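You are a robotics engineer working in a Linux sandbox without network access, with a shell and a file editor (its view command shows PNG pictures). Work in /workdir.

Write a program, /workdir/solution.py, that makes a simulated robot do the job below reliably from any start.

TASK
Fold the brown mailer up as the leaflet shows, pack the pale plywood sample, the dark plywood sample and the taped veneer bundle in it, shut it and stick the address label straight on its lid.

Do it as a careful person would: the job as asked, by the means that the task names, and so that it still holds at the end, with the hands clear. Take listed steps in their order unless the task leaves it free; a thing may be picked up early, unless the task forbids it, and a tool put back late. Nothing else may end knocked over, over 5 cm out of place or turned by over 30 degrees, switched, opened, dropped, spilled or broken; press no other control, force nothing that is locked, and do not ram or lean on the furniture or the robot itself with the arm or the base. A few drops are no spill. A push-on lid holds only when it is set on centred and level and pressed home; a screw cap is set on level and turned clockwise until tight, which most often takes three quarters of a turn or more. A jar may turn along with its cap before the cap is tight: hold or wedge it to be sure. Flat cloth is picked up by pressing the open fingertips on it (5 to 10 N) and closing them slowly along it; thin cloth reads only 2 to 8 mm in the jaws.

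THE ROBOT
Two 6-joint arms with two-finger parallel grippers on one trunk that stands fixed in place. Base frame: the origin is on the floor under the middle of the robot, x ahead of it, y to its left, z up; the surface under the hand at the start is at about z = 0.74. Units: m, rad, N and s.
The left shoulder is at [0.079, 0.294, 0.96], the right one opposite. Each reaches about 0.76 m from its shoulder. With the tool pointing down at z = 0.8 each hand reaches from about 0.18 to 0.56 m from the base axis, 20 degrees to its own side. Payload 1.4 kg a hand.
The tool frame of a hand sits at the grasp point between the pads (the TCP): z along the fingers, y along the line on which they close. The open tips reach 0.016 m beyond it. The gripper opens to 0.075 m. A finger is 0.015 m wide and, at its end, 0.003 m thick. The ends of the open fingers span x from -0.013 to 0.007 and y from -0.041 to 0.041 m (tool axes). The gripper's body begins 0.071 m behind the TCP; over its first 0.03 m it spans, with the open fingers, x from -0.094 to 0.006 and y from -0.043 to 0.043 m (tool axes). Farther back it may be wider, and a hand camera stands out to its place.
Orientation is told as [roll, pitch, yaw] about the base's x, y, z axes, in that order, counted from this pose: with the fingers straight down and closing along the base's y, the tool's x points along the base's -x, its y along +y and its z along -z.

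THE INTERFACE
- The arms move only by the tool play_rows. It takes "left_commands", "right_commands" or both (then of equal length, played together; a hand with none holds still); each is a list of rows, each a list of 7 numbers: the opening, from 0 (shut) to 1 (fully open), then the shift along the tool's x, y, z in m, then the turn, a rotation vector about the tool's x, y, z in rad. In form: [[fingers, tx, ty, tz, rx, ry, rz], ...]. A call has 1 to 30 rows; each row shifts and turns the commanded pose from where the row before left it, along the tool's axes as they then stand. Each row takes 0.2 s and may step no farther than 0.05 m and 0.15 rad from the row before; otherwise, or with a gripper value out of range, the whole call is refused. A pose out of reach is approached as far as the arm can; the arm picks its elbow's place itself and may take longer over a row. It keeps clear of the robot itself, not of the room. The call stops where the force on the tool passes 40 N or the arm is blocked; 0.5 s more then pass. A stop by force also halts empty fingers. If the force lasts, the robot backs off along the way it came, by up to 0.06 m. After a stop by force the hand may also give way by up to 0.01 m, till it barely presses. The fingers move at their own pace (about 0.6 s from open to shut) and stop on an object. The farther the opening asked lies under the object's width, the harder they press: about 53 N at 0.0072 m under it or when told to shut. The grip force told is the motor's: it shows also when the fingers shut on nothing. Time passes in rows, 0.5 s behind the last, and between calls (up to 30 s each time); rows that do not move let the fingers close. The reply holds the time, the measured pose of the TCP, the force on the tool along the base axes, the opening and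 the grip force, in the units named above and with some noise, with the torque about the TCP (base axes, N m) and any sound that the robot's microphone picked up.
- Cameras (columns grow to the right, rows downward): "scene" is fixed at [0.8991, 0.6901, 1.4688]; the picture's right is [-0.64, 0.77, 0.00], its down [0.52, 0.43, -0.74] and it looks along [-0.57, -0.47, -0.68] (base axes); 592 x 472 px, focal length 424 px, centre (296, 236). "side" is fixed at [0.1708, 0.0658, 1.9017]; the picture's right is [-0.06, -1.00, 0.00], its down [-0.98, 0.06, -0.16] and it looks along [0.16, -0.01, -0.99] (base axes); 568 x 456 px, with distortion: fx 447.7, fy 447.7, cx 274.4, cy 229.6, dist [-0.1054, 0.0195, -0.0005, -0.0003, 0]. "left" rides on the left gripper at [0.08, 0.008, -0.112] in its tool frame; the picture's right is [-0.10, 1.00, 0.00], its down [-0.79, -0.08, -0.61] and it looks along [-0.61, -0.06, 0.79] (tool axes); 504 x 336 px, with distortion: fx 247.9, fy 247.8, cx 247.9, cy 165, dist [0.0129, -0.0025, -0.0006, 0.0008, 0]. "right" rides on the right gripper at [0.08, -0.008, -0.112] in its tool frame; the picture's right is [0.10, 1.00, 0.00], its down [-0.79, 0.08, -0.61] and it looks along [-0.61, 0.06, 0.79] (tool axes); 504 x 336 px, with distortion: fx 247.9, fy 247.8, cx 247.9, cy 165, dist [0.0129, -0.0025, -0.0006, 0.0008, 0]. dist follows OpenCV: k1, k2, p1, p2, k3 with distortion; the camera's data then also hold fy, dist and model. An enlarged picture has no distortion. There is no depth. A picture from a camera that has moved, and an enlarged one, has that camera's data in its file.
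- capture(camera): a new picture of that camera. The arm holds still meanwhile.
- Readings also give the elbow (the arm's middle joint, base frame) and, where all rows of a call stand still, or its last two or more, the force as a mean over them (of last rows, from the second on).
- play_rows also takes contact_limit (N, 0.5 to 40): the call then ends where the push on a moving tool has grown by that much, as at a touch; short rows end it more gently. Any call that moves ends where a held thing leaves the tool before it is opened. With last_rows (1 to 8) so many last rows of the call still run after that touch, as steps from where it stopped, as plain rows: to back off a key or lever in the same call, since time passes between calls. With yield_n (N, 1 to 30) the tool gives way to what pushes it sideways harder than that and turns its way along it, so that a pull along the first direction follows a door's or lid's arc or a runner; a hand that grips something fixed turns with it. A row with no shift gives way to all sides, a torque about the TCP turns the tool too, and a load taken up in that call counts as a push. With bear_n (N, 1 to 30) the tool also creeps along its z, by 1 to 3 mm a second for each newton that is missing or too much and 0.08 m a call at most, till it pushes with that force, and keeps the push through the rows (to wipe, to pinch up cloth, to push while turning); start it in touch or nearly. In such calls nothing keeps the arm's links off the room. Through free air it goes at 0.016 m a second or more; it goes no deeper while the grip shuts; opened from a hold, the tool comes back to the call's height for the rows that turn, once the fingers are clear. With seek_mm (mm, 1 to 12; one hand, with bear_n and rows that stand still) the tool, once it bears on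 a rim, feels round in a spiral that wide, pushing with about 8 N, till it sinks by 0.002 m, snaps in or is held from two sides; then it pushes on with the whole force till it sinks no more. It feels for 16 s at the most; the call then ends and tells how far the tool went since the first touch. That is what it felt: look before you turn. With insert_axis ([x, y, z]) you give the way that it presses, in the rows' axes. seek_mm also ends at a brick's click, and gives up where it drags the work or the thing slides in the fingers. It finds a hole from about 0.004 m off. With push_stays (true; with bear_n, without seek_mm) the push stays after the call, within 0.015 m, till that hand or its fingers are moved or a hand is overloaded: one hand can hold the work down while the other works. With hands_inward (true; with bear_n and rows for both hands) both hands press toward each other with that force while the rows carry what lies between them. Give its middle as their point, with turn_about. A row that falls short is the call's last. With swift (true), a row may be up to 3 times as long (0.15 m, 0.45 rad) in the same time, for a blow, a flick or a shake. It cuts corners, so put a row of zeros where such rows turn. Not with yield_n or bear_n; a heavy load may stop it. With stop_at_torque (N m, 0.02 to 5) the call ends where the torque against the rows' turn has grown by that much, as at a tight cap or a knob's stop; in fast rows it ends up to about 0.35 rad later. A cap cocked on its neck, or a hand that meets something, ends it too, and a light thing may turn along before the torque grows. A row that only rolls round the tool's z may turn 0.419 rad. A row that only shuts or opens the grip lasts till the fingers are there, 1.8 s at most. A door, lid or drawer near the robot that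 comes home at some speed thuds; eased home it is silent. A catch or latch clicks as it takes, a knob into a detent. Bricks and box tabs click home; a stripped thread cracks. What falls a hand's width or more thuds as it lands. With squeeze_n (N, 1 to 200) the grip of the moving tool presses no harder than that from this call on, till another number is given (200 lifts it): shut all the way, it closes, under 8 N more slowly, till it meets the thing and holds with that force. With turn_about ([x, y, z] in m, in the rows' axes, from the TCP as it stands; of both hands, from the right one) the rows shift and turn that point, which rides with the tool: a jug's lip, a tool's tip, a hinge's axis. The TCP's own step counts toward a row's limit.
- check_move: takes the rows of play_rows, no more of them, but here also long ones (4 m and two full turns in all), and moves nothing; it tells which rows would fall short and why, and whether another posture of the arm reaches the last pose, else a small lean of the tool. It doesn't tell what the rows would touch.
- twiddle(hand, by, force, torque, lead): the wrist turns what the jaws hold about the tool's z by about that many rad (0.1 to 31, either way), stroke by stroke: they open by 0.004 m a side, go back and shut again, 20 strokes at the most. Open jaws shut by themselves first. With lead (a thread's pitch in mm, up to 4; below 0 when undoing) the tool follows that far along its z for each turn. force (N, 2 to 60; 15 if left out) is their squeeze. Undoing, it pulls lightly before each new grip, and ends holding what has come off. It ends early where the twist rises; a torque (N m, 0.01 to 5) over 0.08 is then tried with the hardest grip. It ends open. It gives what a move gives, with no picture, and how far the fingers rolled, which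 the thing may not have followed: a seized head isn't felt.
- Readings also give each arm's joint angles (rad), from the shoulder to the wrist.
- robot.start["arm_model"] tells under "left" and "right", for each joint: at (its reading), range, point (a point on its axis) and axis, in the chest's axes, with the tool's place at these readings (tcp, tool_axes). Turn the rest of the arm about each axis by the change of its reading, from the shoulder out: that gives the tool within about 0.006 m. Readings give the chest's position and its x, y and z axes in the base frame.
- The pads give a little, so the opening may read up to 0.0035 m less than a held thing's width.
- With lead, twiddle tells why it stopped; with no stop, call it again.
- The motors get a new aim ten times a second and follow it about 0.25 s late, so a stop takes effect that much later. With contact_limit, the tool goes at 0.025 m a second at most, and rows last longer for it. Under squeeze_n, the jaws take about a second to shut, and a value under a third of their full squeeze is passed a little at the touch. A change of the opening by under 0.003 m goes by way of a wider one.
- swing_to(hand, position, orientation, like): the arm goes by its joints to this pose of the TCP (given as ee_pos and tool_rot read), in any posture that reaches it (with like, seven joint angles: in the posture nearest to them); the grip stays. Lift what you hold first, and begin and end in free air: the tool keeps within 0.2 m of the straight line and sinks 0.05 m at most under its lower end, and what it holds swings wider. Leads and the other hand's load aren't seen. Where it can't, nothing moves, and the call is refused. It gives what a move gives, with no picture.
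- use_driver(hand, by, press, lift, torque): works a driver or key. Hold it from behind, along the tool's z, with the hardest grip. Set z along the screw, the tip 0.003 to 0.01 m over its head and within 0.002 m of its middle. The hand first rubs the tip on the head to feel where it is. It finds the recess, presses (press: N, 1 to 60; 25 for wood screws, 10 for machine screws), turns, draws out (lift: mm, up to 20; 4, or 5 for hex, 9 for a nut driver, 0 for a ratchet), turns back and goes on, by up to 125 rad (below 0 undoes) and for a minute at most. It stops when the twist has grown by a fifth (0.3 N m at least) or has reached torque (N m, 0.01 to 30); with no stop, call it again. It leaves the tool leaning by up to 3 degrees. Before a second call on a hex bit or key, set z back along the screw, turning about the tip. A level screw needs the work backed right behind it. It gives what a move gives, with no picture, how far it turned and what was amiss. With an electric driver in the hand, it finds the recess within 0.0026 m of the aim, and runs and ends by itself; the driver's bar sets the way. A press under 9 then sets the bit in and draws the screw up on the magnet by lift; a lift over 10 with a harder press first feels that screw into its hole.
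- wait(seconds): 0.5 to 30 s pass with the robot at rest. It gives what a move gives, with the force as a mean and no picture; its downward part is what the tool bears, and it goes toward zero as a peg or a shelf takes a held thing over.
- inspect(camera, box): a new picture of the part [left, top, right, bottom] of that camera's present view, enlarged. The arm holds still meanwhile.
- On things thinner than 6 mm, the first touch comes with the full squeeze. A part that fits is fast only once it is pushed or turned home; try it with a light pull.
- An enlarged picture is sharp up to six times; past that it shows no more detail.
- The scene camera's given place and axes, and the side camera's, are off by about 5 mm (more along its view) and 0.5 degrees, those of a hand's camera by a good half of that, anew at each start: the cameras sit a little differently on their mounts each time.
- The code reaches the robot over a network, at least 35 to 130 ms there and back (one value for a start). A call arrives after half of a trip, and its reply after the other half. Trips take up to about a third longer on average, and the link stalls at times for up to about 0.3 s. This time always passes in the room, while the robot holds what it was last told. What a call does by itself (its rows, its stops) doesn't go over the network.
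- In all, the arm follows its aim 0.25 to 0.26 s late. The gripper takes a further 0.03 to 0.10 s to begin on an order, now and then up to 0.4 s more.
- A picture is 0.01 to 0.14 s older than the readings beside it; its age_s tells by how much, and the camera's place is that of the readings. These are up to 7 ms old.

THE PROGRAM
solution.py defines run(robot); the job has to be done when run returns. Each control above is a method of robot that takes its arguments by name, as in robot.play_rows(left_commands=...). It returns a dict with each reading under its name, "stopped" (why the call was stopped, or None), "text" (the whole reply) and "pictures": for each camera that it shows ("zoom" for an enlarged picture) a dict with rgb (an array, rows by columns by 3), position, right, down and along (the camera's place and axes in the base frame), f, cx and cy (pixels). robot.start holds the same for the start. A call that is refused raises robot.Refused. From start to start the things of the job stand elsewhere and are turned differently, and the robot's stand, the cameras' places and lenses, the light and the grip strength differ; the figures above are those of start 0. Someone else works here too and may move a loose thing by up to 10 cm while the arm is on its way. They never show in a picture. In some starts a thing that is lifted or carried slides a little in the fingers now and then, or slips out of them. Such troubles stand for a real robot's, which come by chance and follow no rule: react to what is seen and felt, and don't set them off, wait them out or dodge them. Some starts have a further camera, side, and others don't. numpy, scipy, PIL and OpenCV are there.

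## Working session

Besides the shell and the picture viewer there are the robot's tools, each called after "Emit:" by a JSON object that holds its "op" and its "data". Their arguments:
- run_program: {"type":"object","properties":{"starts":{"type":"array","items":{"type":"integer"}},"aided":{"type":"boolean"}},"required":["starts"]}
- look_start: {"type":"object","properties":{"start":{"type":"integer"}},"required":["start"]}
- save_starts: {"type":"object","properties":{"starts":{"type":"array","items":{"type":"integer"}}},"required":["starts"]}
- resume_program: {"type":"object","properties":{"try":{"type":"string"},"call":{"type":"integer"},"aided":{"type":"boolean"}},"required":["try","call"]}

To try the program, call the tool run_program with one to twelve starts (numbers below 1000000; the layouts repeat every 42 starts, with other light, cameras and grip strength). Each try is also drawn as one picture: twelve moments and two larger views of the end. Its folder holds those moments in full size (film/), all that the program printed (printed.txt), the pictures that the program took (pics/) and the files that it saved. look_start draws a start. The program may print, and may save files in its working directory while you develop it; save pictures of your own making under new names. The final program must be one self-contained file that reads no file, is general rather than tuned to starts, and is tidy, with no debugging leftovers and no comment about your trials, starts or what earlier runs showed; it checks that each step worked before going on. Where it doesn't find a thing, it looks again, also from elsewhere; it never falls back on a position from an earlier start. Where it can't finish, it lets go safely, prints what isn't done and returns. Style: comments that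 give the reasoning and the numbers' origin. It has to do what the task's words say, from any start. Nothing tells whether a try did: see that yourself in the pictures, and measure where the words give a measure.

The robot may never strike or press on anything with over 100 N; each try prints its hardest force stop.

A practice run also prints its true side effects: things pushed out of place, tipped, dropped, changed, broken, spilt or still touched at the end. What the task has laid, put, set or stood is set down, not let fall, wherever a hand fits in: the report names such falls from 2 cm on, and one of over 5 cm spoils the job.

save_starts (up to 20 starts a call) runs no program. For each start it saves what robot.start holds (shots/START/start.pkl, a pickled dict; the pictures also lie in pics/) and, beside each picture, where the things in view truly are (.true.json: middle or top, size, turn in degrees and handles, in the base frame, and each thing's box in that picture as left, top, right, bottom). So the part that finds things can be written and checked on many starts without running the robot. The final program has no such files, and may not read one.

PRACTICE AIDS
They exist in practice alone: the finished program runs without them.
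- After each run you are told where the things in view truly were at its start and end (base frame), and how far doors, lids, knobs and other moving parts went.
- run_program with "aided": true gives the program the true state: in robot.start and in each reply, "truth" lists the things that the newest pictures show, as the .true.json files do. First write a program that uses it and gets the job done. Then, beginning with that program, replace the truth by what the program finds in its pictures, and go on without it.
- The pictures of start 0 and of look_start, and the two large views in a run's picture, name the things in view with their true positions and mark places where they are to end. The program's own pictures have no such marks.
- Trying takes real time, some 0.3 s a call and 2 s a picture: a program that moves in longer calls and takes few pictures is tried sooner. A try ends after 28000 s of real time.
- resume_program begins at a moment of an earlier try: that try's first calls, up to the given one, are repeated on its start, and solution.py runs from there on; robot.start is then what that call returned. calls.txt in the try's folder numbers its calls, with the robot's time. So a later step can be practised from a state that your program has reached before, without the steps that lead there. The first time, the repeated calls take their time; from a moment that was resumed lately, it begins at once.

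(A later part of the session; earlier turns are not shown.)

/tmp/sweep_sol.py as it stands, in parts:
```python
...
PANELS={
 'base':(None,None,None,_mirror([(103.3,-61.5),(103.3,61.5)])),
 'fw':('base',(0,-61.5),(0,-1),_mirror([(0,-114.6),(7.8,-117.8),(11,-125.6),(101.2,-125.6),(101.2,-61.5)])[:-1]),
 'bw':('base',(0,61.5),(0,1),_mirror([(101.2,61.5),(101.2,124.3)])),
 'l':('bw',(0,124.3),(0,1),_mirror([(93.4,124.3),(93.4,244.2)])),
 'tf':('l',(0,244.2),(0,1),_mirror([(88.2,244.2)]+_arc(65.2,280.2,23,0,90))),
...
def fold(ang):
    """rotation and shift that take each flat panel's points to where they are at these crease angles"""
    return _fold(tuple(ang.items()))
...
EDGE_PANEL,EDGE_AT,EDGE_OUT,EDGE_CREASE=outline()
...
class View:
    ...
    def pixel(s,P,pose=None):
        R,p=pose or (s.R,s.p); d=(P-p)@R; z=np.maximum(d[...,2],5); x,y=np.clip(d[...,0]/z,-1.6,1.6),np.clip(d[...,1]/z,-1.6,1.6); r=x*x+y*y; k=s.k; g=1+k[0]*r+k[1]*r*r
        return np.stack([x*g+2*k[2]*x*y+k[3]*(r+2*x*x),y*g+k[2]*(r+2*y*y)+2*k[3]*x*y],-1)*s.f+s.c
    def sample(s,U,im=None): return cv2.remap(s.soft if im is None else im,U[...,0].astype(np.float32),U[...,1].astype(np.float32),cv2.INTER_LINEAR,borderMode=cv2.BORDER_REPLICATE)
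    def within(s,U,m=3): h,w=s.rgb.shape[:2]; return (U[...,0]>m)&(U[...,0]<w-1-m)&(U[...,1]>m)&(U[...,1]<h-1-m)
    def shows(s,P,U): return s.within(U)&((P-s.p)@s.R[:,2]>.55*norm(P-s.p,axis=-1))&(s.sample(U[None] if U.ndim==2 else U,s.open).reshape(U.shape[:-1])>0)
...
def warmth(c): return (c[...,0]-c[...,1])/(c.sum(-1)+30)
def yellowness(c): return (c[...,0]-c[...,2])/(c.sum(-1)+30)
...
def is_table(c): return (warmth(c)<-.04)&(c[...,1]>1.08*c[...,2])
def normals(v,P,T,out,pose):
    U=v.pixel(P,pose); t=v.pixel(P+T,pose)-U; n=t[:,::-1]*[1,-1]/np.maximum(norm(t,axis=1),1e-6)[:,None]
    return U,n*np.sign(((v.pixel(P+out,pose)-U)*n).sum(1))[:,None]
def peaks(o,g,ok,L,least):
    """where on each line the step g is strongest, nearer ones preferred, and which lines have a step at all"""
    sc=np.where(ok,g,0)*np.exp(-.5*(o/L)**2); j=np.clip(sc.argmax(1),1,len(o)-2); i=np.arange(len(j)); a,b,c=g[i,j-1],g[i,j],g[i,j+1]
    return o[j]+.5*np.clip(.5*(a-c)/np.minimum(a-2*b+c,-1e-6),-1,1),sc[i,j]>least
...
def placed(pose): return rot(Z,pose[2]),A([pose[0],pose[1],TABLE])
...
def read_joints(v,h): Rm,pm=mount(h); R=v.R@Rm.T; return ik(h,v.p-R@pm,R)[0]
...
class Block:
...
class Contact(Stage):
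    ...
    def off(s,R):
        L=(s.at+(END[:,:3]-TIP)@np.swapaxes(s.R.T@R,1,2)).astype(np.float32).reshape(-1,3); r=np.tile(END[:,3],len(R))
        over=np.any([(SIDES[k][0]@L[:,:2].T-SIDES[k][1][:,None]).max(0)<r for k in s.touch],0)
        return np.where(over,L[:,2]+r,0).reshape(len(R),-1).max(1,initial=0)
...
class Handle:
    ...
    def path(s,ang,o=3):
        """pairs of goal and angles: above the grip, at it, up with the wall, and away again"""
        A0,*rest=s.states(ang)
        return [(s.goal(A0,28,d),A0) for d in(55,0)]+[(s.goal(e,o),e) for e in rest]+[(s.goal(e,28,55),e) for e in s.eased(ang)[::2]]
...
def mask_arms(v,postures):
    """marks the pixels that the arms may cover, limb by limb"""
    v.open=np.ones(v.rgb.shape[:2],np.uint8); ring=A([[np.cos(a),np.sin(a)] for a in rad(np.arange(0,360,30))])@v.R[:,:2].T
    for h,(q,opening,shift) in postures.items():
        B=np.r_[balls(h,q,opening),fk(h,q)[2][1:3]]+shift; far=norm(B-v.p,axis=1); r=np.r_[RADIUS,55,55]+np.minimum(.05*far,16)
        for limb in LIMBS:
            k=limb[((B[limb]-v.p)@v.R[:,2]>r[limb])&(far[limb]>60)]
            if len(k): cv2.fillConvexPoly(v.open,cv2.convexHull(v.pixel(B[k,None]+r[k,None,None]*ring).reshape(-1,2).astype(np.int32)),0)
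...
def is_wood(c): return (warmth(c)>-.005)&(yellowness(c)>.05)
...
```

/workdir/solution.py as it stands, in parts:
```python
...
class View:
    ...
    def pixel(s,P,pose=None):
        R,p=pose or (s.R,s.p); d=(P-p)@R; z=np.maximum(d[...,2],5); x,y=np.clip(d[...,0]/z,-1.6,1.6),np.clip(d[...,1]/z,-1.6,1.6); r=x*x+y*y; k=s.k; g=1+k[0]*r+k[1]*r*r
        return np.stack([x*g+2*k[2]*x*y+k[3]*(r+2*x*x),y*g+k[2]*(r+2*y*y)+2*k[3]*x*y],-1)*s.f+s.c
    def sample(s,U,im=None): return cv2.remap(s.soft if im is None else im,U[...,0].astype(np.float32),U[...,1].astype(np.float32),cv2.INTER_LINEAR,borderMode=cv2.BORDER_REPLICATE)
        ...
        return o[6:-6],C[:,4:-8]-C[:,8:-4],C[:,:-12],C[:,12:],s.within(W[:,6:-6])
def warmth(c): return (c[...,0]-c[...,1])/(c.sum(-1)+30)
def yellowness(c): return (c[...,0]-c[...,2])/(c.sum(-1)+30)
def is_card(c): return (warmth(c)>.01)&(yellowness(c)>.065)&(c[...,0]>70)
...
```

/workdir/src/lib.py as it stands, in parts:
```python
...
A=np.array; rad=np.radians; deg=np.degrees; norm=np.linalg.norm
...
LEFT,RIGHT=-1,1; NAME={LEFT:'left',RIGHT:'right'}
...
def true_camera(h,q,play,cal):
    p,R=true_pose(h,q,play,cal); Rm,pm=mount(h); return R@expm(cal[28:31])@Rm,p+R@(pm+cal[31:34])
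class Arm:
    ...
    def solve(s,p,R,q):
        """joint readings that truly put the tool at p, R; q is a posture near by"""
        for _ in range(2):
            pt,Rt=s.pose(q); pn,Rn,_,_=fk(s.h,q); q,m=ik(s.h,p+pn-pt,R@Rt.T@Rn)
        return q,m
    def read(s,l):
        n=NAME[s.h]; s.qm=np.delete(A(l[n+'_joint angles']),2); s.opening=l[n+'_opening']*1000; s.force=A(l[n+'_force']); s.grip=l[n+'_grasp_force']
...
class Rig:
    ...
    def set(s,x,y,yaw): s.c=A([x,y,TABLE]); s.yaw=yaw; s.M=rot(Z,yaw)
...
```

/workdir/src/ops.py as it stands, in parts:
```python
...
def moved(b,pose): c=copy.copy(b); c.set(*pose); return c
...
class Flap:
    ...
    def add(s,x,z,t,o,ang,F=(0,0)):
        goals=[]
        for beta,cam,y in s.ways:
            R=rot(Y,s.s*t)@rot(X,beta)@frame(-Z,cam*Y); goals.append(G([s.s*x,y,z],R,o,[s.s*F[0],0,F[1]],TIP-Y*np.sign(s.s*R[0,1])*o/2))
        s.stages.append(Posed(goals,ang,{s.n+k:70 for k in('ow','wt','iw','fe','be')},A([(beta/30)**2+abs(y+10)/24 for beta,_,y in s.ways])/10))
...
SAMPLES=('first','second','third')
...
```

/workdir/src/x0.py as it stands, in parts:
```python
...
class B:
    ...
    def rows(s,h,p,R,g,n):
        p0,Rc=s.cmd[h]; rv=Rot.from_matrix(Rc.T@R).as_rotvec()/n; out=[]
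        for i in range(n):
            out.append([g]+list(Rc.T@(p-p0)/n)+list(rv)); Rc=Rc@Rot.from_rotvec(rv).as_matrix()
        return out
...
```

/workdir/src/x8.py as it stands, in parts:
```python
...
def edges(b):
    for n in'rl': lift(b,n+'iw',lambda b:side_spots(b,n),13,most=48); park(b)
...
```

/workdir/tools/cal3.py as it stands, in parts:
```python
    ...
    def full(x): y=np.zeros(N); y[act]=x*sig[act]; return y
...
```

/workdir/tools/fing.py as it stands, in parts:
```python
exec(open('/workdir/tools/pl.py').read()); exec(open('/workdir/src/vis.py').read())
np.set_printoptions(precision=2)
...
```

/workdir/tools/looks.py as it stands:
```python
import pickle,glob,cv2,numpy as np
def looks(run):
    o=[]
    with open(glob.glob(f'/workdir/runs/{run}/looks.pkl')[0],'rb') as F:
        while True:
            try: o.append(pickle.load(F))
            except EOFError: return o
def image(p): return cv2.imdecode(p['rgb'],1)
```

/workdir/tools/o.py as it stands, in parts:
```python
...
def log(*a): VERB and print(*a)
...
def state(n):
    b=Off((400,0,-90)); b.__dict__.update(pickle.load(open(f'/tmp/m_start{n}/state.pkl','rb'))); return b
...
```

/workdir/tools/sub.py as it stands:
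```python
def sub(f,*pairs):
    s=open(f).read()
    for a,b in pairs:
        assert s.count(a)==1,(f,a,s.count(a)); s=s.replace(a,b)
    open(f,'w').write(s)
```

```bash
cd /workdir; cat > src/fit.py <<'EOF'
# ---- the mailer's shape in the pictures ----
PANEL_AT=np.full((512,512),-1,np.int8)
for _i,_p in enumerate(PANELS.values()): cv2.fillPoly(PANEL_AT,[np.round((A(_p[3])+[256,160])[:,::-1]*8).astype(np.int32)],_i,shift=3)
CORNERS=[np.c_[p[3],np.full(len(p[3]),1.5)] for p in PANELS.values()]
def _beyond():
    i,j=np.round(EDGE_AT[:,:2]+1.6*EDGE_OUT[:,:2]+[256,160]).astype(int).T; names=list(PANELS); parent=A([names.index(p[0] or'base') for p in PANELS.values()]); k=PANEL_AT[i,j]
    return np.where((k>=0)&((parent[k]==EDGE_PANEL)|(parent[EDGE_PANEL]==k))&(k!=EDGE_PANEL),k,-1)
EDGE_BEYOND=_beyond(); RIM=np.flatnonzero((EDGE_BEYOND>EDGE_PANEL)|(EDGE_BEYOND<0))
UNKNOWNS=['x','y','yaw','tilt',*list(PANELS)[1:]]
def shape(state):
    """turn and shift of each panel in the base frame"""
    M,c=placed(state[:3]); R,t=zip(*fold(dict(zip(UNKNOWNS[3:],state[3:]))).values()); return M@A(R),A(t)@M.T+c
def rim(R,t,k): i=EDGE_PANEL[k]; return np.einsum('nij,nj->ni',R[i],EDGE_AT[k]+1.5*Z)+t[i]
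def contour(v,R,t,k):
    """which of the border points k lie on the card's outline in this view, their step from the middle of the card to its outline, their
    direction, the outward direction, their weight, and whether there's more card behind them"""
    i,j=EDGE_PANEL[k],EDGE_BEYOND[k]; eye=np.einsum('nji,nj->ni',R,v.p-t)-1.5*Z; keep=(j<0)|(eye[i,2]*eye[j,2]<0); k,i,j=k[keep],i[keep],j[keep]
    P=rim(R,t,k); out=np.einsum('nij,nj->ni',R[i],EDGE_OUT[k]); N=R[i,:,2]; T=np.cross(N,out); ray=P-v.p; n=np.cross(T,ray/norm(ray,axis=1)[:,None]); w=norm(n,axis=1)+1e-6
    n*=(np.sign((n*out).sum(1))/w)[:,None]; step=n*np.where(j<0,1.5*np.abs((n*N).sum(1)),1.5)[:,None]
    Q=((P+step+n)[None]-t[:,None])@R-1.5*Z; u=Q[...,2]/(Q[...,2]-eye[:,2:]+1e-9); H=np.clip(Q[...,:2]+u[...,None]*(eye[:,None,:2]-Q[...,:2])+[256.5,160.5],0,511).astype(int)
    hit=PANEL_AT[H[...,0],H[...,1]]==np.arange(len(R))[:,None]; hidden=(hit&(u>-.003)&(u<1)).any(0); keep=~hidden&(w>.3)
    return k[keep],P[keep],step[keep],T[keep],n[keep],w[keep],(hit&(u<0)).any(0)[keep]
def prepare(v,blocks):
    """maps for scoring: where there is card or table, and how near an edge of each of eight directions is"""
    c=v.soft; v.tint=np.stack([np.log(c.sum(-1)+30),4*warmth(c)],-1)
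    for k in blocks: cv2.fillConvexPoly(v.open,cv2.convexHull(v.pixel(k.c+(A(list(np.ndindex(2,2,2)))*2-1)*(k.half+3)@k.R.T).astype(np.int32)),0)
    v.vote=cv2.resize((is_wood(c)*1.-is_table(c)).astype(np.float32)*v.open,None,fx=.5,fy=.5,interpolation=cv2.INTER_AREA)
    gx,gy=(cv2.Sobel(v.tint,-1,*d)/8 for d in((1,0),(0,1))); maps=[]
    for a in np.arange(8)*np.pi/8:
        along,across=(norm(gx*np.cos(e)+gy*np.sin(e),axis=-1) for e in(a,a+np.pi/2)); e=np.clip((along-1.2*across)/EDGE-.5,0,1).astype(np.float32)
        maps.append(cv2.GaussianBlur(cv2.dilate(e,np.ones((3,3))),(0,0),1.5))
    v.edges=A(maps)
EDGE=.025
def evidence(views,state,k=RIM[::2],panels=False):
    """how well the mailer in this state explains the pictures: it should cover card and no table, and its outline should lie on edges"""
    R,t=shape(state); total=0; found=np.zeros((2,len(R))); polys=np.vstack([C@Q.T+p for C,Q,p in zip(CORNERS,R,t)]); ends=np.cumsum([len(C) for C in CORNERS])[:-1]
    for v in views:
        mask=np.zeros(v.vote.shape,np.uint8); scale=v.f[0]/norm(t[0]-v.p)
        for poly in np.split(np.round(v.pixel(polys)*4-2).astype(np.int32),ends): cv2.fillPoly(mask,[poly],1,shift=3)
        total+=cv2.mean(v.vote,mask)[0]*cv2.countNonZero(mask)*4/scale**2/AREA
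        e,P,step,T,n,w,backed=contour(v,R,t,k); U=v.pixel(P+step); d=v.pixel(P+step+T)-U; ok=v.shows(P,U) if len(P) else A([],bool); U,d=(U[ok]+.5).astype(int),d[ok]
        hit=v.edges[np.round(np.arctan2(d[:,0],-d[:,1])*8/np.pi).astype(int)%8,U[:,1],U[:,0]]; gain=w[ok]*(hit-np.where(backed[ok],.25,.4)); total+=gain.sum()
        found+=[np.bincount(EDGE_PANEL[e[ok]],x,len(R)) for x in(w[ok]*hit,w[ok])]
    return found if panels else total
AREA=100.
def polish(views,state,doubt,reach=(8,5,3,3)):
    """robust least squares of the outline on the edges, for the state and for small errors of each camera"""
    m=len(state); x=np.zeros(m+6*len(views)); prior=np.diag(1/np.concatenate([doubt]+[v.spread for v in views])**2)
    for L in reach:
        R,t=shape(state+x[:m]); rows=[]; residuals=[]; shapes=[shape(state+x[:m]+.05*e) for e in np.eye(m)]
        for i,v in enumerate(views):
            own=slice(m+6*i,m+6*i+6); cam=v.moved(x[own]); k,P,step,T,n,w,backed=contour(v,R,t,RIM)
            if not len(k): continue
            U,n=normals(v,P+step,T,n,cam); o=np.arange(-L-1,L+1.1,.5); C=v.sample(U[:,None]+o[:,None]*n[:,None],v.tint); g=C[:,:-4]-C[:,4:]
            d,good=peaks(o[2:-2],np.where(backed[:,None],np.abs(g[...,0]),np.maximum(g[...,1],.3*np.abs(g[...,0]))),C[:,:-4,1]>-.05,L,.05); good&=v.shows(P,U)
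            k,P,step,U,n,d=(e[good] for e in(k,P,step,U,n,d)); off=lambda P,cam:((v.pixel(P+step,cam)-U)*n).sum(1); J=np.zeros((len(k),len(x)))
            J[:,:m]=np.stack([off(rim(*s,k),cam)/.05 for s in shapes],1); J[:,own]=np.stack([off(P,v.moved(x[own]+.01*e))/.01/s for e,s in zip(np.diag(v.spread),v.spread)],1); rows.append(J); residuals.append(-d)
        J,r=np.vstack(rows),np.concatenate(residuals); dx=0*x; scale=max(1,L/3)
        for _ in range(4): w=.25/(1+((r+J@dx)/scale)**2)**1.5/scale**2; H=J.T@(J*w[:,None])+prior; dx=-np.linalg.solve(H,J.T@(w*r)+prior@x)
        x=x+dx
    return state+x[:m],np.sqrt(np.diag(np.linalg.inv(H)))[:m],x[m:].reshape(-1,6)
EOF
cat > tools/fb.py <<'EOF'
# bench for the articulated fit
exec(open('/workdir/tools/o.py').read()); exec(open('/workdir/tools/looks.py').read()); exec(open('/workdir/src/fit.py').read())
RUNS=[os.path.basename(d) for d in sorted(glob.glob('/workdir/runs/06[1-9]*')) if os.path.exists(d+'/looks.pkl')]
def views_of(l,cams=None):
    out=[]
    for p in l['pics']:
        if cams and p['cam'] not in cams: continue
        v=View(dict(p,rgb=image(p))); v.cam=p['cam']
        if p['cam'] in l['fixed']: v.R,v.p=v.moved(l['fixed'][p['cam']]); v.spread=np.r_[[rad(.08)]*3,1,1,1]
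        else: h=RIGHT if p['cam']=='right' else LEFT; a=l['arm'][h]; v.R,v.p=true_camera(h,read_joints(v,h),a['play'],a['cal']); v.spread=np.r_[[rad(.2)]*3,1.5,1.5,1.5]
        mask_arms(v,{h:(a['qm']+a['cal'][:6],a['g'],a['cal'][25:28]) for h,a in l['arm'].items()}); out.append(v)
    return out
def blocks_of(l):
    o=[]
    for n in SAMPLES:
        if n in l['blocks']: k=Block(l['blocks'][n][0],0,l['blocks'][n][2]); k.R=l['blocks'][n][1]; o.append(k)
    return o
def true_state(l):
    m=l['th']['brown mailer']; return A([m['centre'][0]*1000,m['centre'][1]*1000,(m['yaw']+270)%360-270]+[l['ang'][k] for k in UNKNOWNS[3:]],float)
def seen_of(l): return {'x','y','yaw','tilt'}|{''.join(w[0] for w in n.split()[2:]) for n in l['seen'] if n.startswith('brown mailer ')}
def draw(views,state,name='view/s.png',w=500,extra=None):
    R,t=shape(state); ims=[]
    for v in views:
        im=np.clip(v.rgb,0,255).astype(np.uint8)[...,::-1].copy(); im[v.open==0]//=2; k,P,step,T,n,ww,backed=contour(v,R,t,RIM)
        for u,bk in zip(v.pixel(P+step),backed): cv2.circle(im,tuple(np.round(u*8).astype(int)),6,(255,0,0) if bk else(0,0,255),-1,cv2.LINE_AA,3)
        s=min(w/im.shape[1],.8*w/im.shape[0]); im=cv2.resize(im,None,fx=s,fy=s,interpolation=cv2.INTER_AREA); ims.append(cv2.copyMakeBorder(im,0,int(.8*w)-im.shape[0],0,w-im.shape[1],0))
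    row=np.hstack(ims)
    if name: cv2.imwrite(name,row)
    return row
DOUBT=A([5,5,2,1]+[6.]*(len(UNKNOWNS)-4))
EOF
cat > /tmp/v2.py <<'EOF'
exec(open('tools/fb.py').read())
L=looks('063_start37'); rows=[]
for i in (9,13,20):
    l=L[i]; t0=time.time(); V=views_of(l); t1=time.time(); [prepare(v,blocks_of(l)) for v in V]; t2=time.time(); s=true_state(l); e=evidence(V,s); t3=time.time(); x,sd,cam=polish(V,s,DOUBT); t4=time.time()
    print(i,l['guess']['step'],round(e),round(evidence(V,x)),np.diff([t0,t1,t2,t3,t4])*1000); print(' '.join(f'{k}={a:.0f}{d:+.1f}({q:.1f})' for k,a,d,q in zip(UNKNOWNS,s,x-s,sd))); print(deg(cam[:,:3]).round(2).tolist(),cam[:,3:].round(1).tolist())
    f=evidence(V,x,panels=True); print(' '.join(f'{k}={a/max(b,1e-6):.2f}/{b:.0f}' for k,a,b in zip(PANELS,*f)))
    rows.append(draw(V,x,None))
cv2.imwrite('view/s.png',np.vstack(rows))
EOF
export OMP_NUM_THREADS=1; python3 /tmp/v2.py
```

```text
9 ('front_ear', 'rfe') 3825 3867 [ 98.1 952.5  19.6 235.5]
x=414+0.5(1.0) y=103+0.5(1.0) yaw=-105-0.6(0.1) tilt=0-0.4(0.2) fw=86-0.8(0.3) bw=40+0.4(0.5) l=-0-1.0(0.7) tf=-0+1.8(1.2) rfe=82-0.5(0.7) rbe=86-0.3(0.5) row=0+0.7(1.0) rwt=0+0.1(4.2) riw=-0+0.4(4.4) rlw=0+1.1(0.9) lfe=85-0.5(0.6) lbe=87-0.1(0.5) low=0+0.8(0.8) lwt=0-0.2(4.1) liw=0+0.6(4.2) llw=0+1.2(0.9)
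[[-0.01, 0.04, -0.02], [0.02, -0.04, 0.01], [0.02, 0.09, 0.12], [-0.0, -0.07, -0.07]] [[-0.4, -0.2, -0.1], [0.0, 0.1, 0.3], [0.0, -0.7, 0.0], [0.7, 0.9, -0.6]]
base=0.98/44 fw=0.92/74 bw=0.89/23 l=0.77/12 tf=0.93/60 rfe=0.83/43 rbe=0.84/43 row=0.96/34 rwt=0.84/5 riw=0.97/61 rlw=0.96/45 lfe=0.83/42 lbe=0.88/41 low=0.97/23 lwt=0.86/5 liw=0.95/56 llw=0.93/57
13 ('<lambda>', 'row') 2876 2900 [  79.4 1022.8   11.4  250.6]
x=425+1.3(1.1) y=54+0.7(1.0) yaw=-72-0.3(0.1) tilt=0-0.6(0.2) fw=86-0.6(0.3) bw=84+0.3(0.5) l=-0-0.9(0.7) tf=-0+0.5(0.8) rfe=90+4.8(0.8) rbe=90+4.7(0.7) row=90-0.7(0.3) rwt=81-3.1(4.6) riw=98-1.6(4.9) rlw=0-0.1(0.9) lfe=85-0.6(0.5) lbe=86+0.1(0.6) low=25+0.9(0.7) lwt=1-0.1(4.0) liw=1-0.8(4.2) llw=0-0.2(0.7)
[[-0.01, 0.02, 0.0], [0.03, -0.04, 0.01], [-0.02, -0.07, 0.02], [0.02, -0.0, -0.07]] [[-0.4, -0.1, -0.2], [-0.0, 0.1, 0.6], [0.2, -0.2, -0.7], [0.5, 0.1, 0.5]]
base=0.96/62 fw=0.83/80 bw=0.93/14 l=0.76/8 tf=0.85/60 rfe=0.90/5 rbe=0.84/11 row=0.98/41 rwt=0.93/23 riw=0.91/11 rlw=0.95/40 lfe=0.84/37 lbe=0.78/47 low=0.95/34 lwt=0.88/6 liw=0.96/50 llw=0.94/50
20 ('tuck', 'tf') 2115 2137 [  75.  1031.2    9.5  231.2]
x=419+0.9(1.1) y=58+0.6(0.9) yaw=-74+0.3(0.1) tilt=0-0.3(0.2) fw=88-0.1(0.3) bw=84-0.8(0.6) l=1+0.6(1.0) tf=52-0.2(0.6) rfe=90+0.9(5.3) rbe=90+4.3(0.7) row=90-0.8(0.3) rwt=81-2.4(4.5) riw=98-2.8(5.1) rlw=103-3.8(0.5) lfe=90-0.2(6.0) lbe=90+2.0(1.1) low=90-0.3(0.3) lwt=80+0.9(3.8) liw=99-0.3(3.7) llw=96+0.0(0.4)
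[[-0.01, 0.03, 0.01], [0.04, -0.03, 0.0], [0.13, -0.09, -0.0], [0.0, -0.04, -0.09]] [[-0.2, -0.2, 0.4], [-0.0, 0.0, 0.6], [-0.1, -0.3, -0.7], [0.5, 0.6, -0.3]]
base=0.98/70 fw=0.81/74 bw=0.91/16 l=0.92/52 tf=0.78/66 rfe=0.53/2 rbe=0.90/10 row=0.95/43 rwt=0.91/23 riw=0.98/8 rlw=0.92/42 lfe=0.00/0 lbe=0.83/5 low=0.97/46 lwt=0.90/15 liw=0.67/10 llw=0.92/37
```

View /workdir/view/s.png

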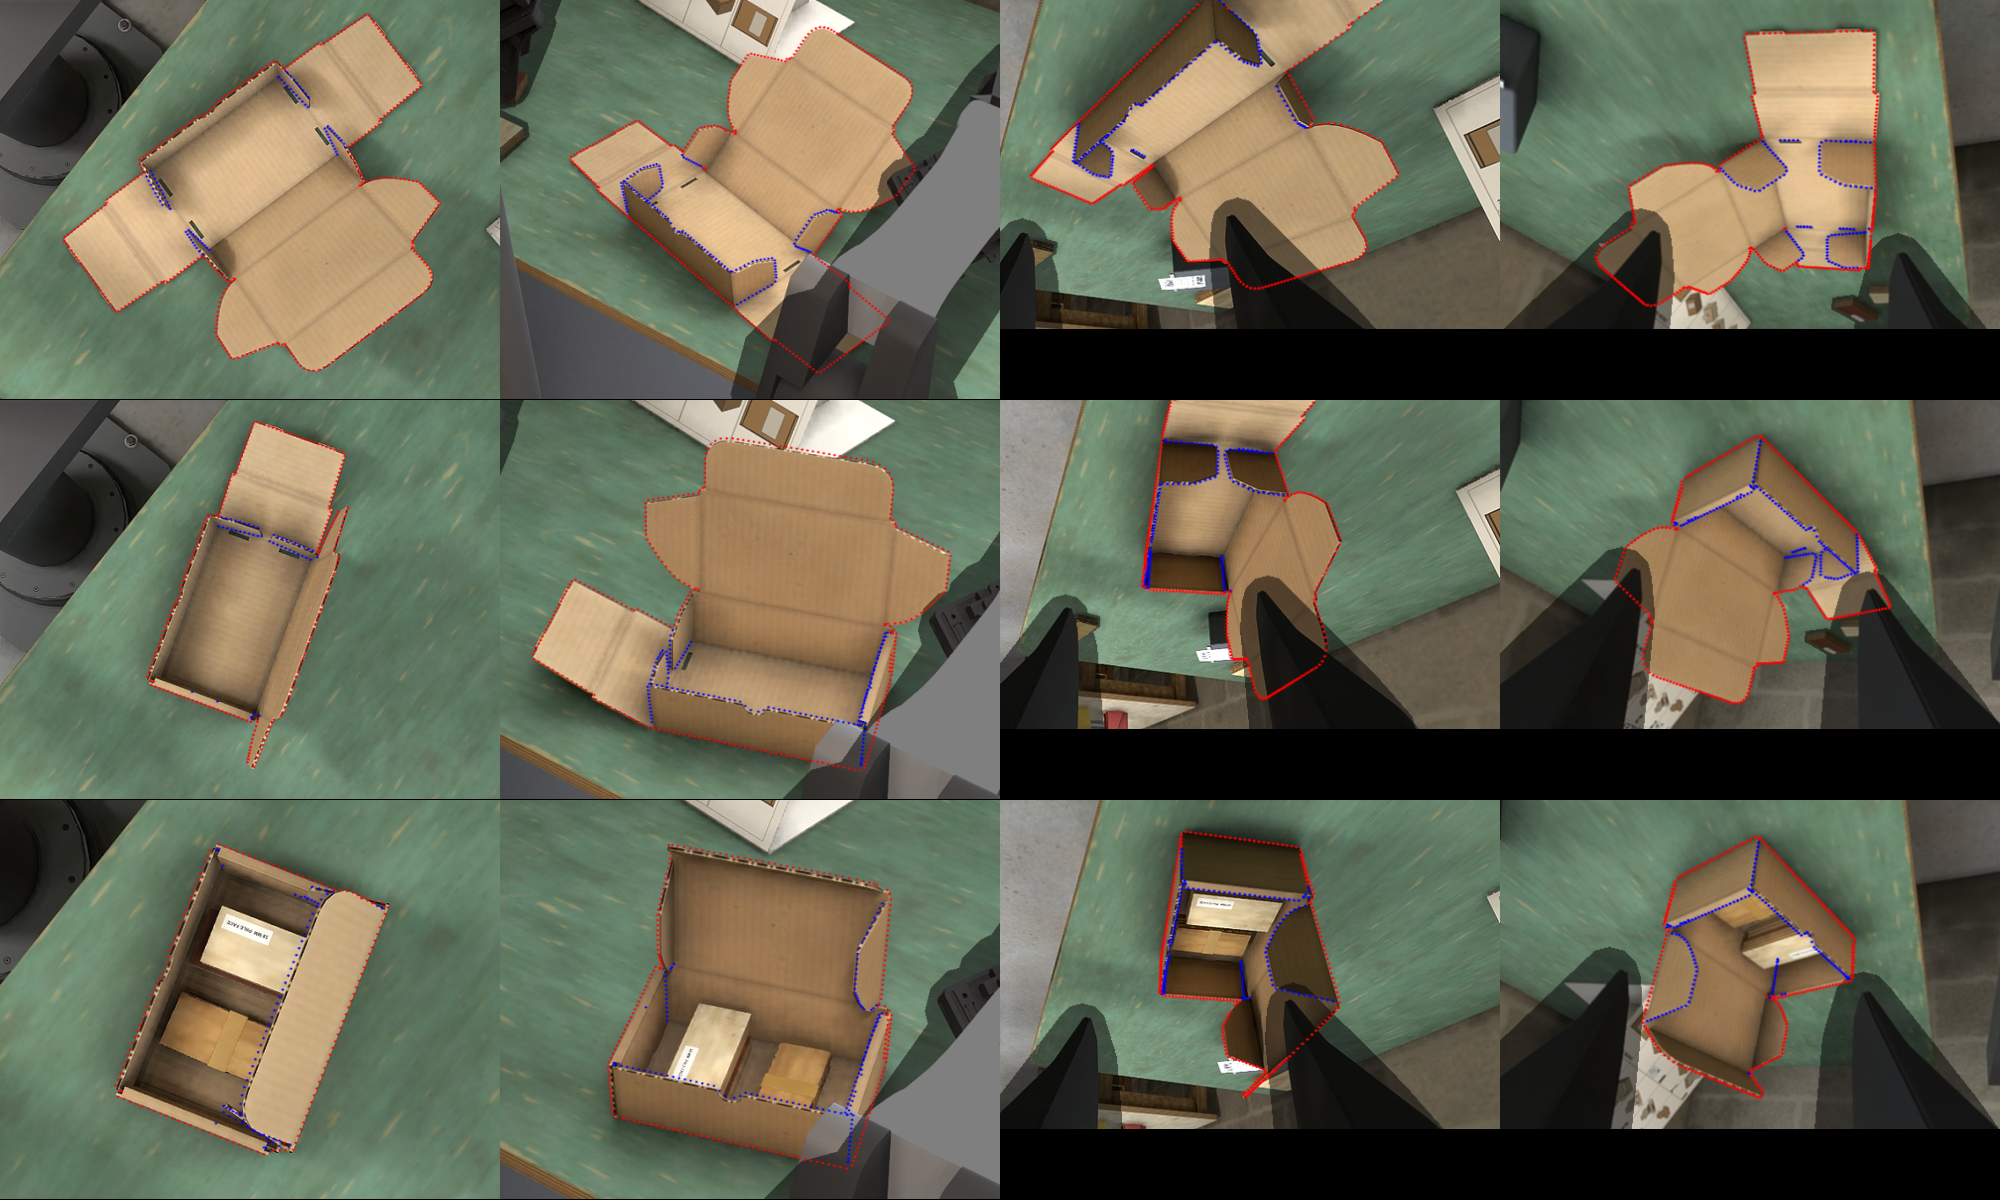

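```bash
cd /workdir; cat > /tmp/e2.py <<'EOF'
exec(open('tools/sub.py').read())
sub('src/vis.py',
("def warmth(c): return (c[...,0]-c[...,1])/(c.sum(-1)+30)\ndef yellowness(c): return (c[...,0]-c[...,2])/(c.sum(-1)+30)","def light(c): return c[...,0]+c[...,1]+c[...,2]+30\ndef warmth(c): return (c[...,0]-c[...,1])/light(c)\ndef yellowness(c): return (c[...,0]-c[...,2])/light(c)"),
("""        R,p=pose or (s.R,s.p); d=(P-p)@R; z=np.maximum(d[...,2],5); x,y=np.clip(d[...,0]/z,-1.6,1.6),np.clip(d[...,1]/z,-1.6,1.6); r=x*x+y*y; k=s.k; g=1+k[0]*r+k[1]*r*r
""","""        R,p=pose or (s.R,s.p); d=(P-p)@R; U=(d[...,:2]/np.maximum(d[...,2:],5)).clip(-1.6,1.6); k=s.k
        if not k[0]: return U*s.f+s.c
        x,y=U[...,0],U[...,1]; r=x*x+y*y; g=1+k[0]*r+k[1]*r*r
"""))
sub('src/fit.py',
("np.log(c.sum(-1)+30)","np.log(light(c))"),
("""    gx,gy=(cv2.Sobel(v.tint,-1,*d)/8 for d in((1,0),(0,1))); maps=[]
    for a in np.arange(8)*np.pi/8:
        along,across=(norm(gx*np.cos(e)+gy*np.sin(e),axis=-1) for e in(a,a+np.pi/2)); e=np.clip((along-1.2*across)/EDGE-.5,0,1).astype(np.float32)
        maps.append(cv2.GaussianBlur(cv2.dilate(e,np.ones((3,3))),(0,0),1.5))
    v.edges=A(maps)
""","""    gx,gy=(cv2.Sobel(v.tint,-1,*d,scale=1/8/EDGE) for d in((1,0),(0,1)))
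    slopes=[cv2.magnitude(*cv2.split(cv2.addWeighted(gx,np.cos(a),gy,np.sin(a),0))) for a in np.arange(8)*np.pi/8]
    v.edges=A([cv2.GaussianBlur(cv2.dilate((slopes[i]-1.2*slopes[i-4]-.5).clip(0,1),np.ones((3,3))),(7,7),1.5) for i in range(8)])
"""))
s=open('src/fit.py').read()
a=s.index('def contour'); b=s.index('def prepare')
s=s[:a]+'''def dot(a,b): return np.einsum('...i,...i',a,b)
class Outline:
    """the border points k of the mailer in some state: their places, outward directions, directions and the panels' normals"""
    def __init__(s,state,k=RIM):
        s.R,s.t=shape(state); s.k=k; R=s.R[EDGE_PANEL[k]]; s.P=rim(s.R,s.t,k); s.out=np.einsum('nij,nj->ni',R,EDGE_OUT[k]); s.N=R[:,:,2]; s.T=np.cross(s.N,s.out)
    def seen(s,v):
        """which points lie on the card's outline in this view, their step from the middle of the card to that outline, its outward direction,
        their weight, and whether there's more card behind them"""
        i,j=EDGE_PANEL[s.k],EDGE_BEYOND[s.k]; eye=np.einsum('nji,nj->ni',s.R,v.p-s.t)-1.5*Z; m=np.flatnonzero((j<0)|(eye[i,2]*eye[j,2]<0)); P,N,out=s.P[m],s.N[m],s.out[m]
        ray=P-v.p; a,c=dot(ray,N),dot(ray,out); h=np.hypot(a,c); w=h/np.sqrt(dot(ray,ray)); n=(np.abs(a)/h)[:,None]*out-(np.sign(a)*c/h)[:,None]*N; step=n*np.where(j[m]<0,1.5*np.abs(c)/h,1.5)[:,None]
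        x,y,z=(s.R.transpose(2,0,1).reshape(-1,3)@(P+step+n).T).reshape(3,len(eye),-1)-(np.einsum('nji,nj->in',s.R,s.t)+[[0],[0],[1.5]])[...,None]; u=z/(z-eye[:,2:]+1e-9)
        hit=PANEL_AT[(x+u*(eye[:,:1]-x)+256.5).clip(0,511).astype(int),(y+u*(eye[:,1:2]-y)+160.5).clip(0,511).astype(int)]==np.arange(len(eye))[:,None]
        keep=~(hit&(u>-.003)&(u<1)).any(0)&(w>.3); return m[keep],step[keep],n[keep],w[keep],(hit&(u<0)).any(0)[keep]
'''+s[b:]
a=s.index('def evidence'); b=s.index('AREA=')
s=s[:a]+'''def cover(views,state):
    """the area of card, less that of table, that the mailer in this state would cover in the pictures"""
    polys=[C@Q.T+p for C,Q,p in zip(CORNERS,*shape(state))]; ends=np.cumsum([0,*map(len,polys)]); polys=np.vstack(polys); total=0
    for v in views:
        mask=np.zeros(v.vote.shape,np.uint8); U=(v.pixel(polys)*4-1.5).astype(np.int32)
        for a,e in zip(ends,ends[1:]): cv2.fillPoly(mask,[U[a:e]],1,shift=3)
        total+=cv2.mean(v.vote,mask)[0]*cv2.countNonZero(mask)*(2*norm(polys[0]-v.p)/v.f[0])**2
    return total
def traced(views,state):
    """for each panel: how much of its outline lies on edges, how much would by chance, and how much is in view"""
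    o=Outline(state,RIM[::3]); sums=np.zeros((3,len(PANELS)))
    for v in views:
        m,step,_,w,backed=o.seen(v); P=o.P[m]+step; U=v.pixel(P); d=v.pixel(P+o.T[m])-U; x,y=(U+.5).clip(0,A(v.open.shape[::-1])-1).astype(int).T; w=w*v.open[y,x]*v.within(U)
        hit=v.edges[np.round(np.arctan2(d[:,0],-d[:,1])*8/np.pi).astype(int)%8,y,x]; sums+=[np.bincount(EDGE_PANEL[o.k[m]],w*e,len(PANELS)) for e in(hit,.4-.15*backed,1)]
    return sums
def evidence(views,state): found,chance,_=traced(views,state).sum(1); return found-chance+cover(views,state)/AREA
'''+s[b:]
s=s.replace("AREA=100.","AREA=150.")
s=s.replace("R,t=shape(state+x[:m]); rows=[]","line=Outline(state+x[:m]); rows=[]").replace("k,P,step,T,n,w,backed=contour(v,R,t,RIM)\n","k,step,n,w,backed=line.seen(v); k,P,T=RIM[k],line.P[k],line.T[k]\n")
s+='''def changed(state,**k):
    state=state.copy()
    for n,a in k.items(): state[UNKNOWNS.index(n)]=a
    return state
def slid(views,state,first=32):
    """the pose that explains the pictures best, by steps that get smaller"""
    steps=np.eye(3,len(state))*[[1],[1],[.3]]
    for size in(32,16,8,4,2):
        score=(lambda s:cover(views,s)) if size>8 else(lambda s:evidence(views,s)); best=score(state)
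        for _ in range(12*(size<=first)):
            value,s=max(((score(s),s) for s in state+size*np.r_[steps,-steps]),key=lambda e:e[0])
            if value<=best: break
            best,state=value,s
    return state
RANGE={'tilt':(0,90),'fw':(0,120),'bw':(0,100),'l':(-40,104),'tf':(-12,124),'fe':(-16,150),'be':(-16,150),'ow':(0,104),'lw':(-12,140)}
def scanned(views,state,n):
    """the state with the best angle of crease n; an inner wall is searched together with its outer wall"""
    best=lambda states:max(states,key=lambda s:evidence(views,s)); get=lambda s,n:s[UNKNOWNS.index(n)]
    if n[1:]=='iw':
        side=lambda ow,a:changed(state,**{n[0]+'ow':ow,n[0]+'wt':min(.6*a,85),n:a-min(.6*a,85)})
        ow,a=max(((ow,a) for ow in range(18,91,9) for a in range(0,181,15)),key=lambda e:evidence(views,side(*e)))
        return best([state]+[side(ow+i,a+j) for i in(-5,0,5) for j in(-8,0,8)])
    state=best([state]+[changed(state,**{n:a}) for a in range(*RANGE.get(n) or RANGE[n[1:]],4)])
    return best(changed(state,**{n:get(state,n)+d}) for d in(-1.5,0,1.5))
def suspects(views,state):
    """what may be wrong in this state: the creases that carry a panel whose outline isn't on edges"""
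    found,_,shown=traced(views,state); bad=set()
    for n in A(list(PANELS))[found<.65*shown-1.5]:
        while n: bad.add(n); n=PANELS[n][0]
    return [n for n in('base','bw','fw','l','tf',*(s+k for k in('ow','fe','be','lw','iw') for s in'rl')) if n in bad or(n[1:]=='iw' and n[0]+'ow' in bad)]+['tilt']*(found.sum()<.65*shown.sum())
def fit_mailer(views,state,hints=()):
    """the state that explains the pictures, starting from the last one: first the creases named in hints are searched, then whatever doesn't fit"""
    move=lambda n:slid(views,state) if n=='base' else scanned(views,state,n); tried={}
    for n in hints: state=move(n)
    state=polish(views,slid(views,state,4),DOUBT,(6,3))[0]
    for _ in range(8):
        now=evidence(views,state); names=[n for n in suspects(views,state) if tried.get(n,0)<2]; gains=[]
        for n in names:
            if n[1:]=='iw' and gains and max(gains)[0]>15: break
            s=move(n); gains.append((evidence(views,s)-now,n,s)); tried[n]=tried.get(n,0)+(gains[-1][0]<4)
        log('   fit',round(now),[(n,round(g)) for g,n,_ in gains])
        if not gains or max(gains)[0]<4: break
        state=polish(views,max(gains)[2],DOUBT,(6,3))[0]
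    state,doubt,_=polish(views,state,DOUBT,(4,3)); found,_,shown=traced(views,state)
    return state,doubt,found.sum()/max(shown.sum(),40)
DOUBT=A([5,5,2,1]+[6.]*(len(UNKNOWNS)-4))
'''
open('src/fit.py','w').write(s)
sub('tools/fb.py',("k,P,step,T,n,ww,backed=contour(v,R,t,RIM)","k,step,n,ww,backed=O.seen(v); P=O.P[k]"),("R,t=shape(state); ims=[]","O=Outline(state); ims=[]"),("DOUBT=A([5,5,2,1]+[6.]*(len(UNKNOWNS)-4))\n",
'''def hints_of(l):
    st=l['guess']['step']
    if not st: return []
    op,n=st; n=n if n in UNKNOWNS else None
    if op=='<lambda>' and n in('rbe','lbe'): return ['bw']
    if n in('row','low'): return ['bw',n[0]+'iw'] if l['prev'][UNKNOWNS.index(n)]>15 else [n]
    return ['l','tf'] if n=='l' else [n]*bool(n)
def bench(run,cams=None,only=None):
    L=looks(run); s=None; out=[]
    for i,l in enumerate(L):
        tr=true_state(l)
        if s is None: s=tr*0
        if only and i not in only: s=tr; continue
        if 'guess' in l: s[:3]=l['guess']['pose']
        else: s[:3]=true_state(L[max(0,i-1)])[:3]; l['guess']={'step':None}
        l['prev']=s.copy(); t0=time.time(); V=views_of(l,cams); [prepare(v,blocks_of(l) if 'blocks' in l else[]) for v in V]; s,sd,q=fit_mailer(V,s,hints_of(l)); d=s-tr; seen=seen_of(l)
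        for k in'rl': j=UNKNOWNS.index(k+'wt'); d[j+1]+=d[j]; d[j]=0
        hid={s_+k for s_ in'rl' for k in('fe','be') if tr[UNKNOWNS.index(s_+'ow')]>80}
        bad=[f'{k}={a:.0f}{e:+.0f}'+'?'*(k not in seen) for k,a,e in zip(UNKNOWNS,tr,d) if abs(e)>(2.5 if k in('x','y') else 1.5 if k=='yaw' else 4) and k not in hid]
        print(f'{run} {i} {(l["guess"]["step"] or "--")[1]} q{q:.2f} {time.time()-t0:.0f}s',*bad,flush=True); out.append((V,s,tr))
    return out
'''))
EOF
python3 /tmp/e2.py; cat > /tmp/v3.py <<'EOF'
exec(open('tools/fb.py').read())
for r in sys.argv[1:]: bench(r)
EOF
export OMP_NUM_THREADS=1; (python3 /tmp/v3.py 063_start37 > /tmp/a.txt 2>&1 &  python3 /tmp/v3.py 063_start40 > /tmp/b.txt 2>&1; wait); cat /tmp/a.txt /tmp/b.txt | cut -c11-
```

```text
(most recent call last):
mp/v3.py", line 2, in <module>
in sys.argv[1:]: bench(r)
                 ~~~~~^^^
tring>", line 45, in bench
tring>", line 105, in fit_mailer
tring>", line 98, in suspects
 can't multiply sequence by non-int of type 'numpy.bool'
(most recent call last):
mp/v3.py", line 2, in <module>
in sys.argv[1:]: bench(r)
                 ~~~~~^^^
tring>", line 45, in bench
tring>", line 105, in fit_mailer
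tring>", line 98, in suspects
 can't multiply sequence by non-int of type 'numpy.bool'
```

```bash
cd /workdir; sed -i "s/\['tilt'\]\*(found.sum()<.65\*shown.sum())/['tilt']*int(found.sum()<.65*shown.sum())/" src/fit.py; export OMP_NUM_THREADS=1; (python3 /tmp/v3.py 063_start37 > /tmp/a.txt 2>&1 &  python3 /tmp/v3.py 063_start40 > /tmp/b.txt 2>&1; wait); cat /tmp/a.txt /tmp/b.txt | cut -c10-
```

```text
37 0 - q0.96 0s
37 1 fw q0.97 1s
37 2 fw q0.96 1s
37 3 fw q0.96 1s
37 4 fw q0.95 1s
37 5 rbe q0.95 1s
37 6 lbe q0.95 1s
37 7 rbe q0.93 1s
37 8 lfe q0.92 1s
37 9 rfe q0.92 1s
37 10 row q0.89 1s
37 11 low q0.92 1s
37 12 low q0.93 2s
37 13 row q0.89 2s riw=98-11?
37 14 low q0.86 2s riw=98-7? liw=99+9
37 15 llw q0.85 1s riw=98-13? liw=99+9
37 16 rlw q0.82 1s tf=-0+6 riw=98-12? liw=99+9
37 17 second q0.84 2s tf=-0+4 riw=98-10? liw=99+9
37 18 third q0.84 1s tf=-0+5 riw=98-8? liw=99+9
37 19 first q0.86 3s riw=98-14? liw=99+9
37 20 tf q0.85 2s riw=98-15? liw=99+9
37 21 l q0.87 1s tf=82+39 riw=98-17? liw=99+9
37 22 label q0.88 1s tf=82+38 riw=98-17? liw=99+9
37 23 label q0.88 1s tf=82+38 riw=98-18? liw=99+9
40 0 - q0.96 1s
40 1 fw q0.96 1s
40 2 fw q0.95 1s
40 3 fw q0.96 1s
40 4 rbe q0.97 1s
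40 5 lbe q0.97 1s
40 6 lbe q0.97 1s
40 7 lbe q0.97 1s
40 8 rbe q0.96 1s
40 9 lfe q0.95 1s
40 10 rfe q0.95 1s
40 11 low q0.95 1s
40 12 row q0.95 1s
40 13 row q0.94 2s
40 14 low q0.95 2s
40 15 low q0.94 2s
40 16 row q0.92 3s bw=53-7?
40 17 row q0.57 12s x=408-14 y=266+6 tilt=42-40 bw=43-38? rfe=86-10 rbe=87-11 row=41+45 riw=-1-38 lfe=68+17 low=24+49 liw=1-6?
40 18 low q0.61 7s x=408-14 y=266+6 tilt=42-38 fw=79+37 bw=43-37? rfe=86+21 row=41+48 riw=-1-42 lfe=68+18 low=24+49 liw=1-7?
40 19 low q0.61 3s x=408-14 y=266+6 tilt=42-38 fw=79+37 bw=43-37? rfe=86+21 row=41+48 riw=-1-42 lfe=68+18 low=24+49 liw=1-7?
```

```bash
cd /workdir; cat > /tmp/e2.py <<'EOF'
exec(open('tools/sub.py').read())
sub('src/fit.py',("    state=best([state]+[changed(state,**{n:a}) for a in range(*RANGE.get(n) or RANGE[n[1:]],4)])\n",
"""    if n=='tilt': return slid(views,best([changed(state,tilt=0)]+[changed(state,tilt=a,bw=a+d) for a in range(6,91,6) for d in(0,get(state,'bw')-a)]),8)
    state=best([state]+[changed(state,**{n:a}) for a in range(*RANGE.get(n) or RANGE[n[1:]],4)])
"""),("RANGE={'tilt':(0,90),","RANGE={"),("int(found.sum()<.65*shown.sum())","int(found.sum()<.75*shown.sum())"))
sub('tools/fb.py',("print(f'{run} {i}","bad=[e for e in bad if not(e[1:3]=='iw' and tr[UNKNOWNS.index(e[0]+'ow')]>88)]\n        if bad or q<.8: print(f'{run} {i}"))
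EOF
python3 /tmp/e2.py; export OMP_NUM_THREADS=1; (python3 /tmp/v3.py 063_start{40,13,18,2,3,5,9} 061_start{1,13,26} > /tmp/a.txt 2>&1 &  python3 /tmp/v3.py 062_start{1,26,33,37,40,7} 061_start{33,37,7} > /tmp/b.txt 2>&1; wait); cat /tmp/a.txt /tmp/b.txt | sed 's/_start/:/' | cut -c2-150
```

```text
63:40 16 row q0.92 2s bw=53-7?
63:40 17 row q0.89 9s x=408-14 y=266+6 rfe=86-17 rbe=87-11 lfe=68+22
63:40 18 low q0.92 4s x=408-13 y=266+6 rbe=87-11
63:40 19 low q0.92 2s x=408-14 y=266+6 rbe=87-11
63:13 18 row q0.90 2s rfe=88-4? row=77-25? riw=2-11
63:13 19 row q0.90 1s row=56-4? riw=39-10?
63:13 22 rlw q0.81 2s rfe=85+19 rbe=86+16? riw=62+72
63:13 23 rlw q0.82 2s rfe=85+23 rbe=86-15? riw=62+72
63:18 15 row q0.90 1s row=78-27?
63:18 16 row q0.90 1s row=68-16?
63:2 7 rbe q0.94 0s lbe=87-4
63:2 11 row q0.92 0s lbe=87-4
63:2 15 row q0.89 1s rbe=86+4?
63:2 16 row q0.89 2s rbe=88+4?
63:2 17 row q0.89 1s rfe=85+5? rbe=88+4?
63:3 8 row q0.92 1s riw=1-5
63:3 9 low q0.92 0s riw=1-5
63:3 10 low q0.90 1s riw=1-4
63:3 12 row q0.92 1s row=75-24?
63:3 13 row q0.92 1s row=72-21? riw=2-17
63:3 14 row q0.92 1s row=73-22? riw=2-13
63:3 15 row q0.92 1s row=73-22? riw=2-13
63:9 8 rbe q0.95 0s lbe=89-4
63:9 9 lfe q0.95 0s lbe=89-4
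63:9 10 rfe q0.95 0s lbe=89-4
63:9 11 row q0.94 0s lbe=89-4
63:9 14 row q0.87 1s riw=1-5
63:9 22 l q0.85 2s tf=90+29 llw=103-7
63:9 23 label q0.85 2s tf=88+30 llw=103-8
63:9 24 label q0.85 1s tf=88+30 llw=103-7
raceback (most recent call last):
 File "/tmp/v3.py", line 2, in <module>
   for r in sys.argv[1:]: bench(r)
                          ~~~~~^^^
 File "<string>", line 45, in bench
 File "<string>", line 31, in hints_of
eyError: 'step'
raceback (most recent call last):
 File "/tmp/v3.py", line 2, in <module>
   for r in sys.argv[1:]: bench(r)
                          ~~~~~^^^
 File "<string>", line 45, in bench
 File "<string>", line 31, in hints_of
eyError: 'step'
```

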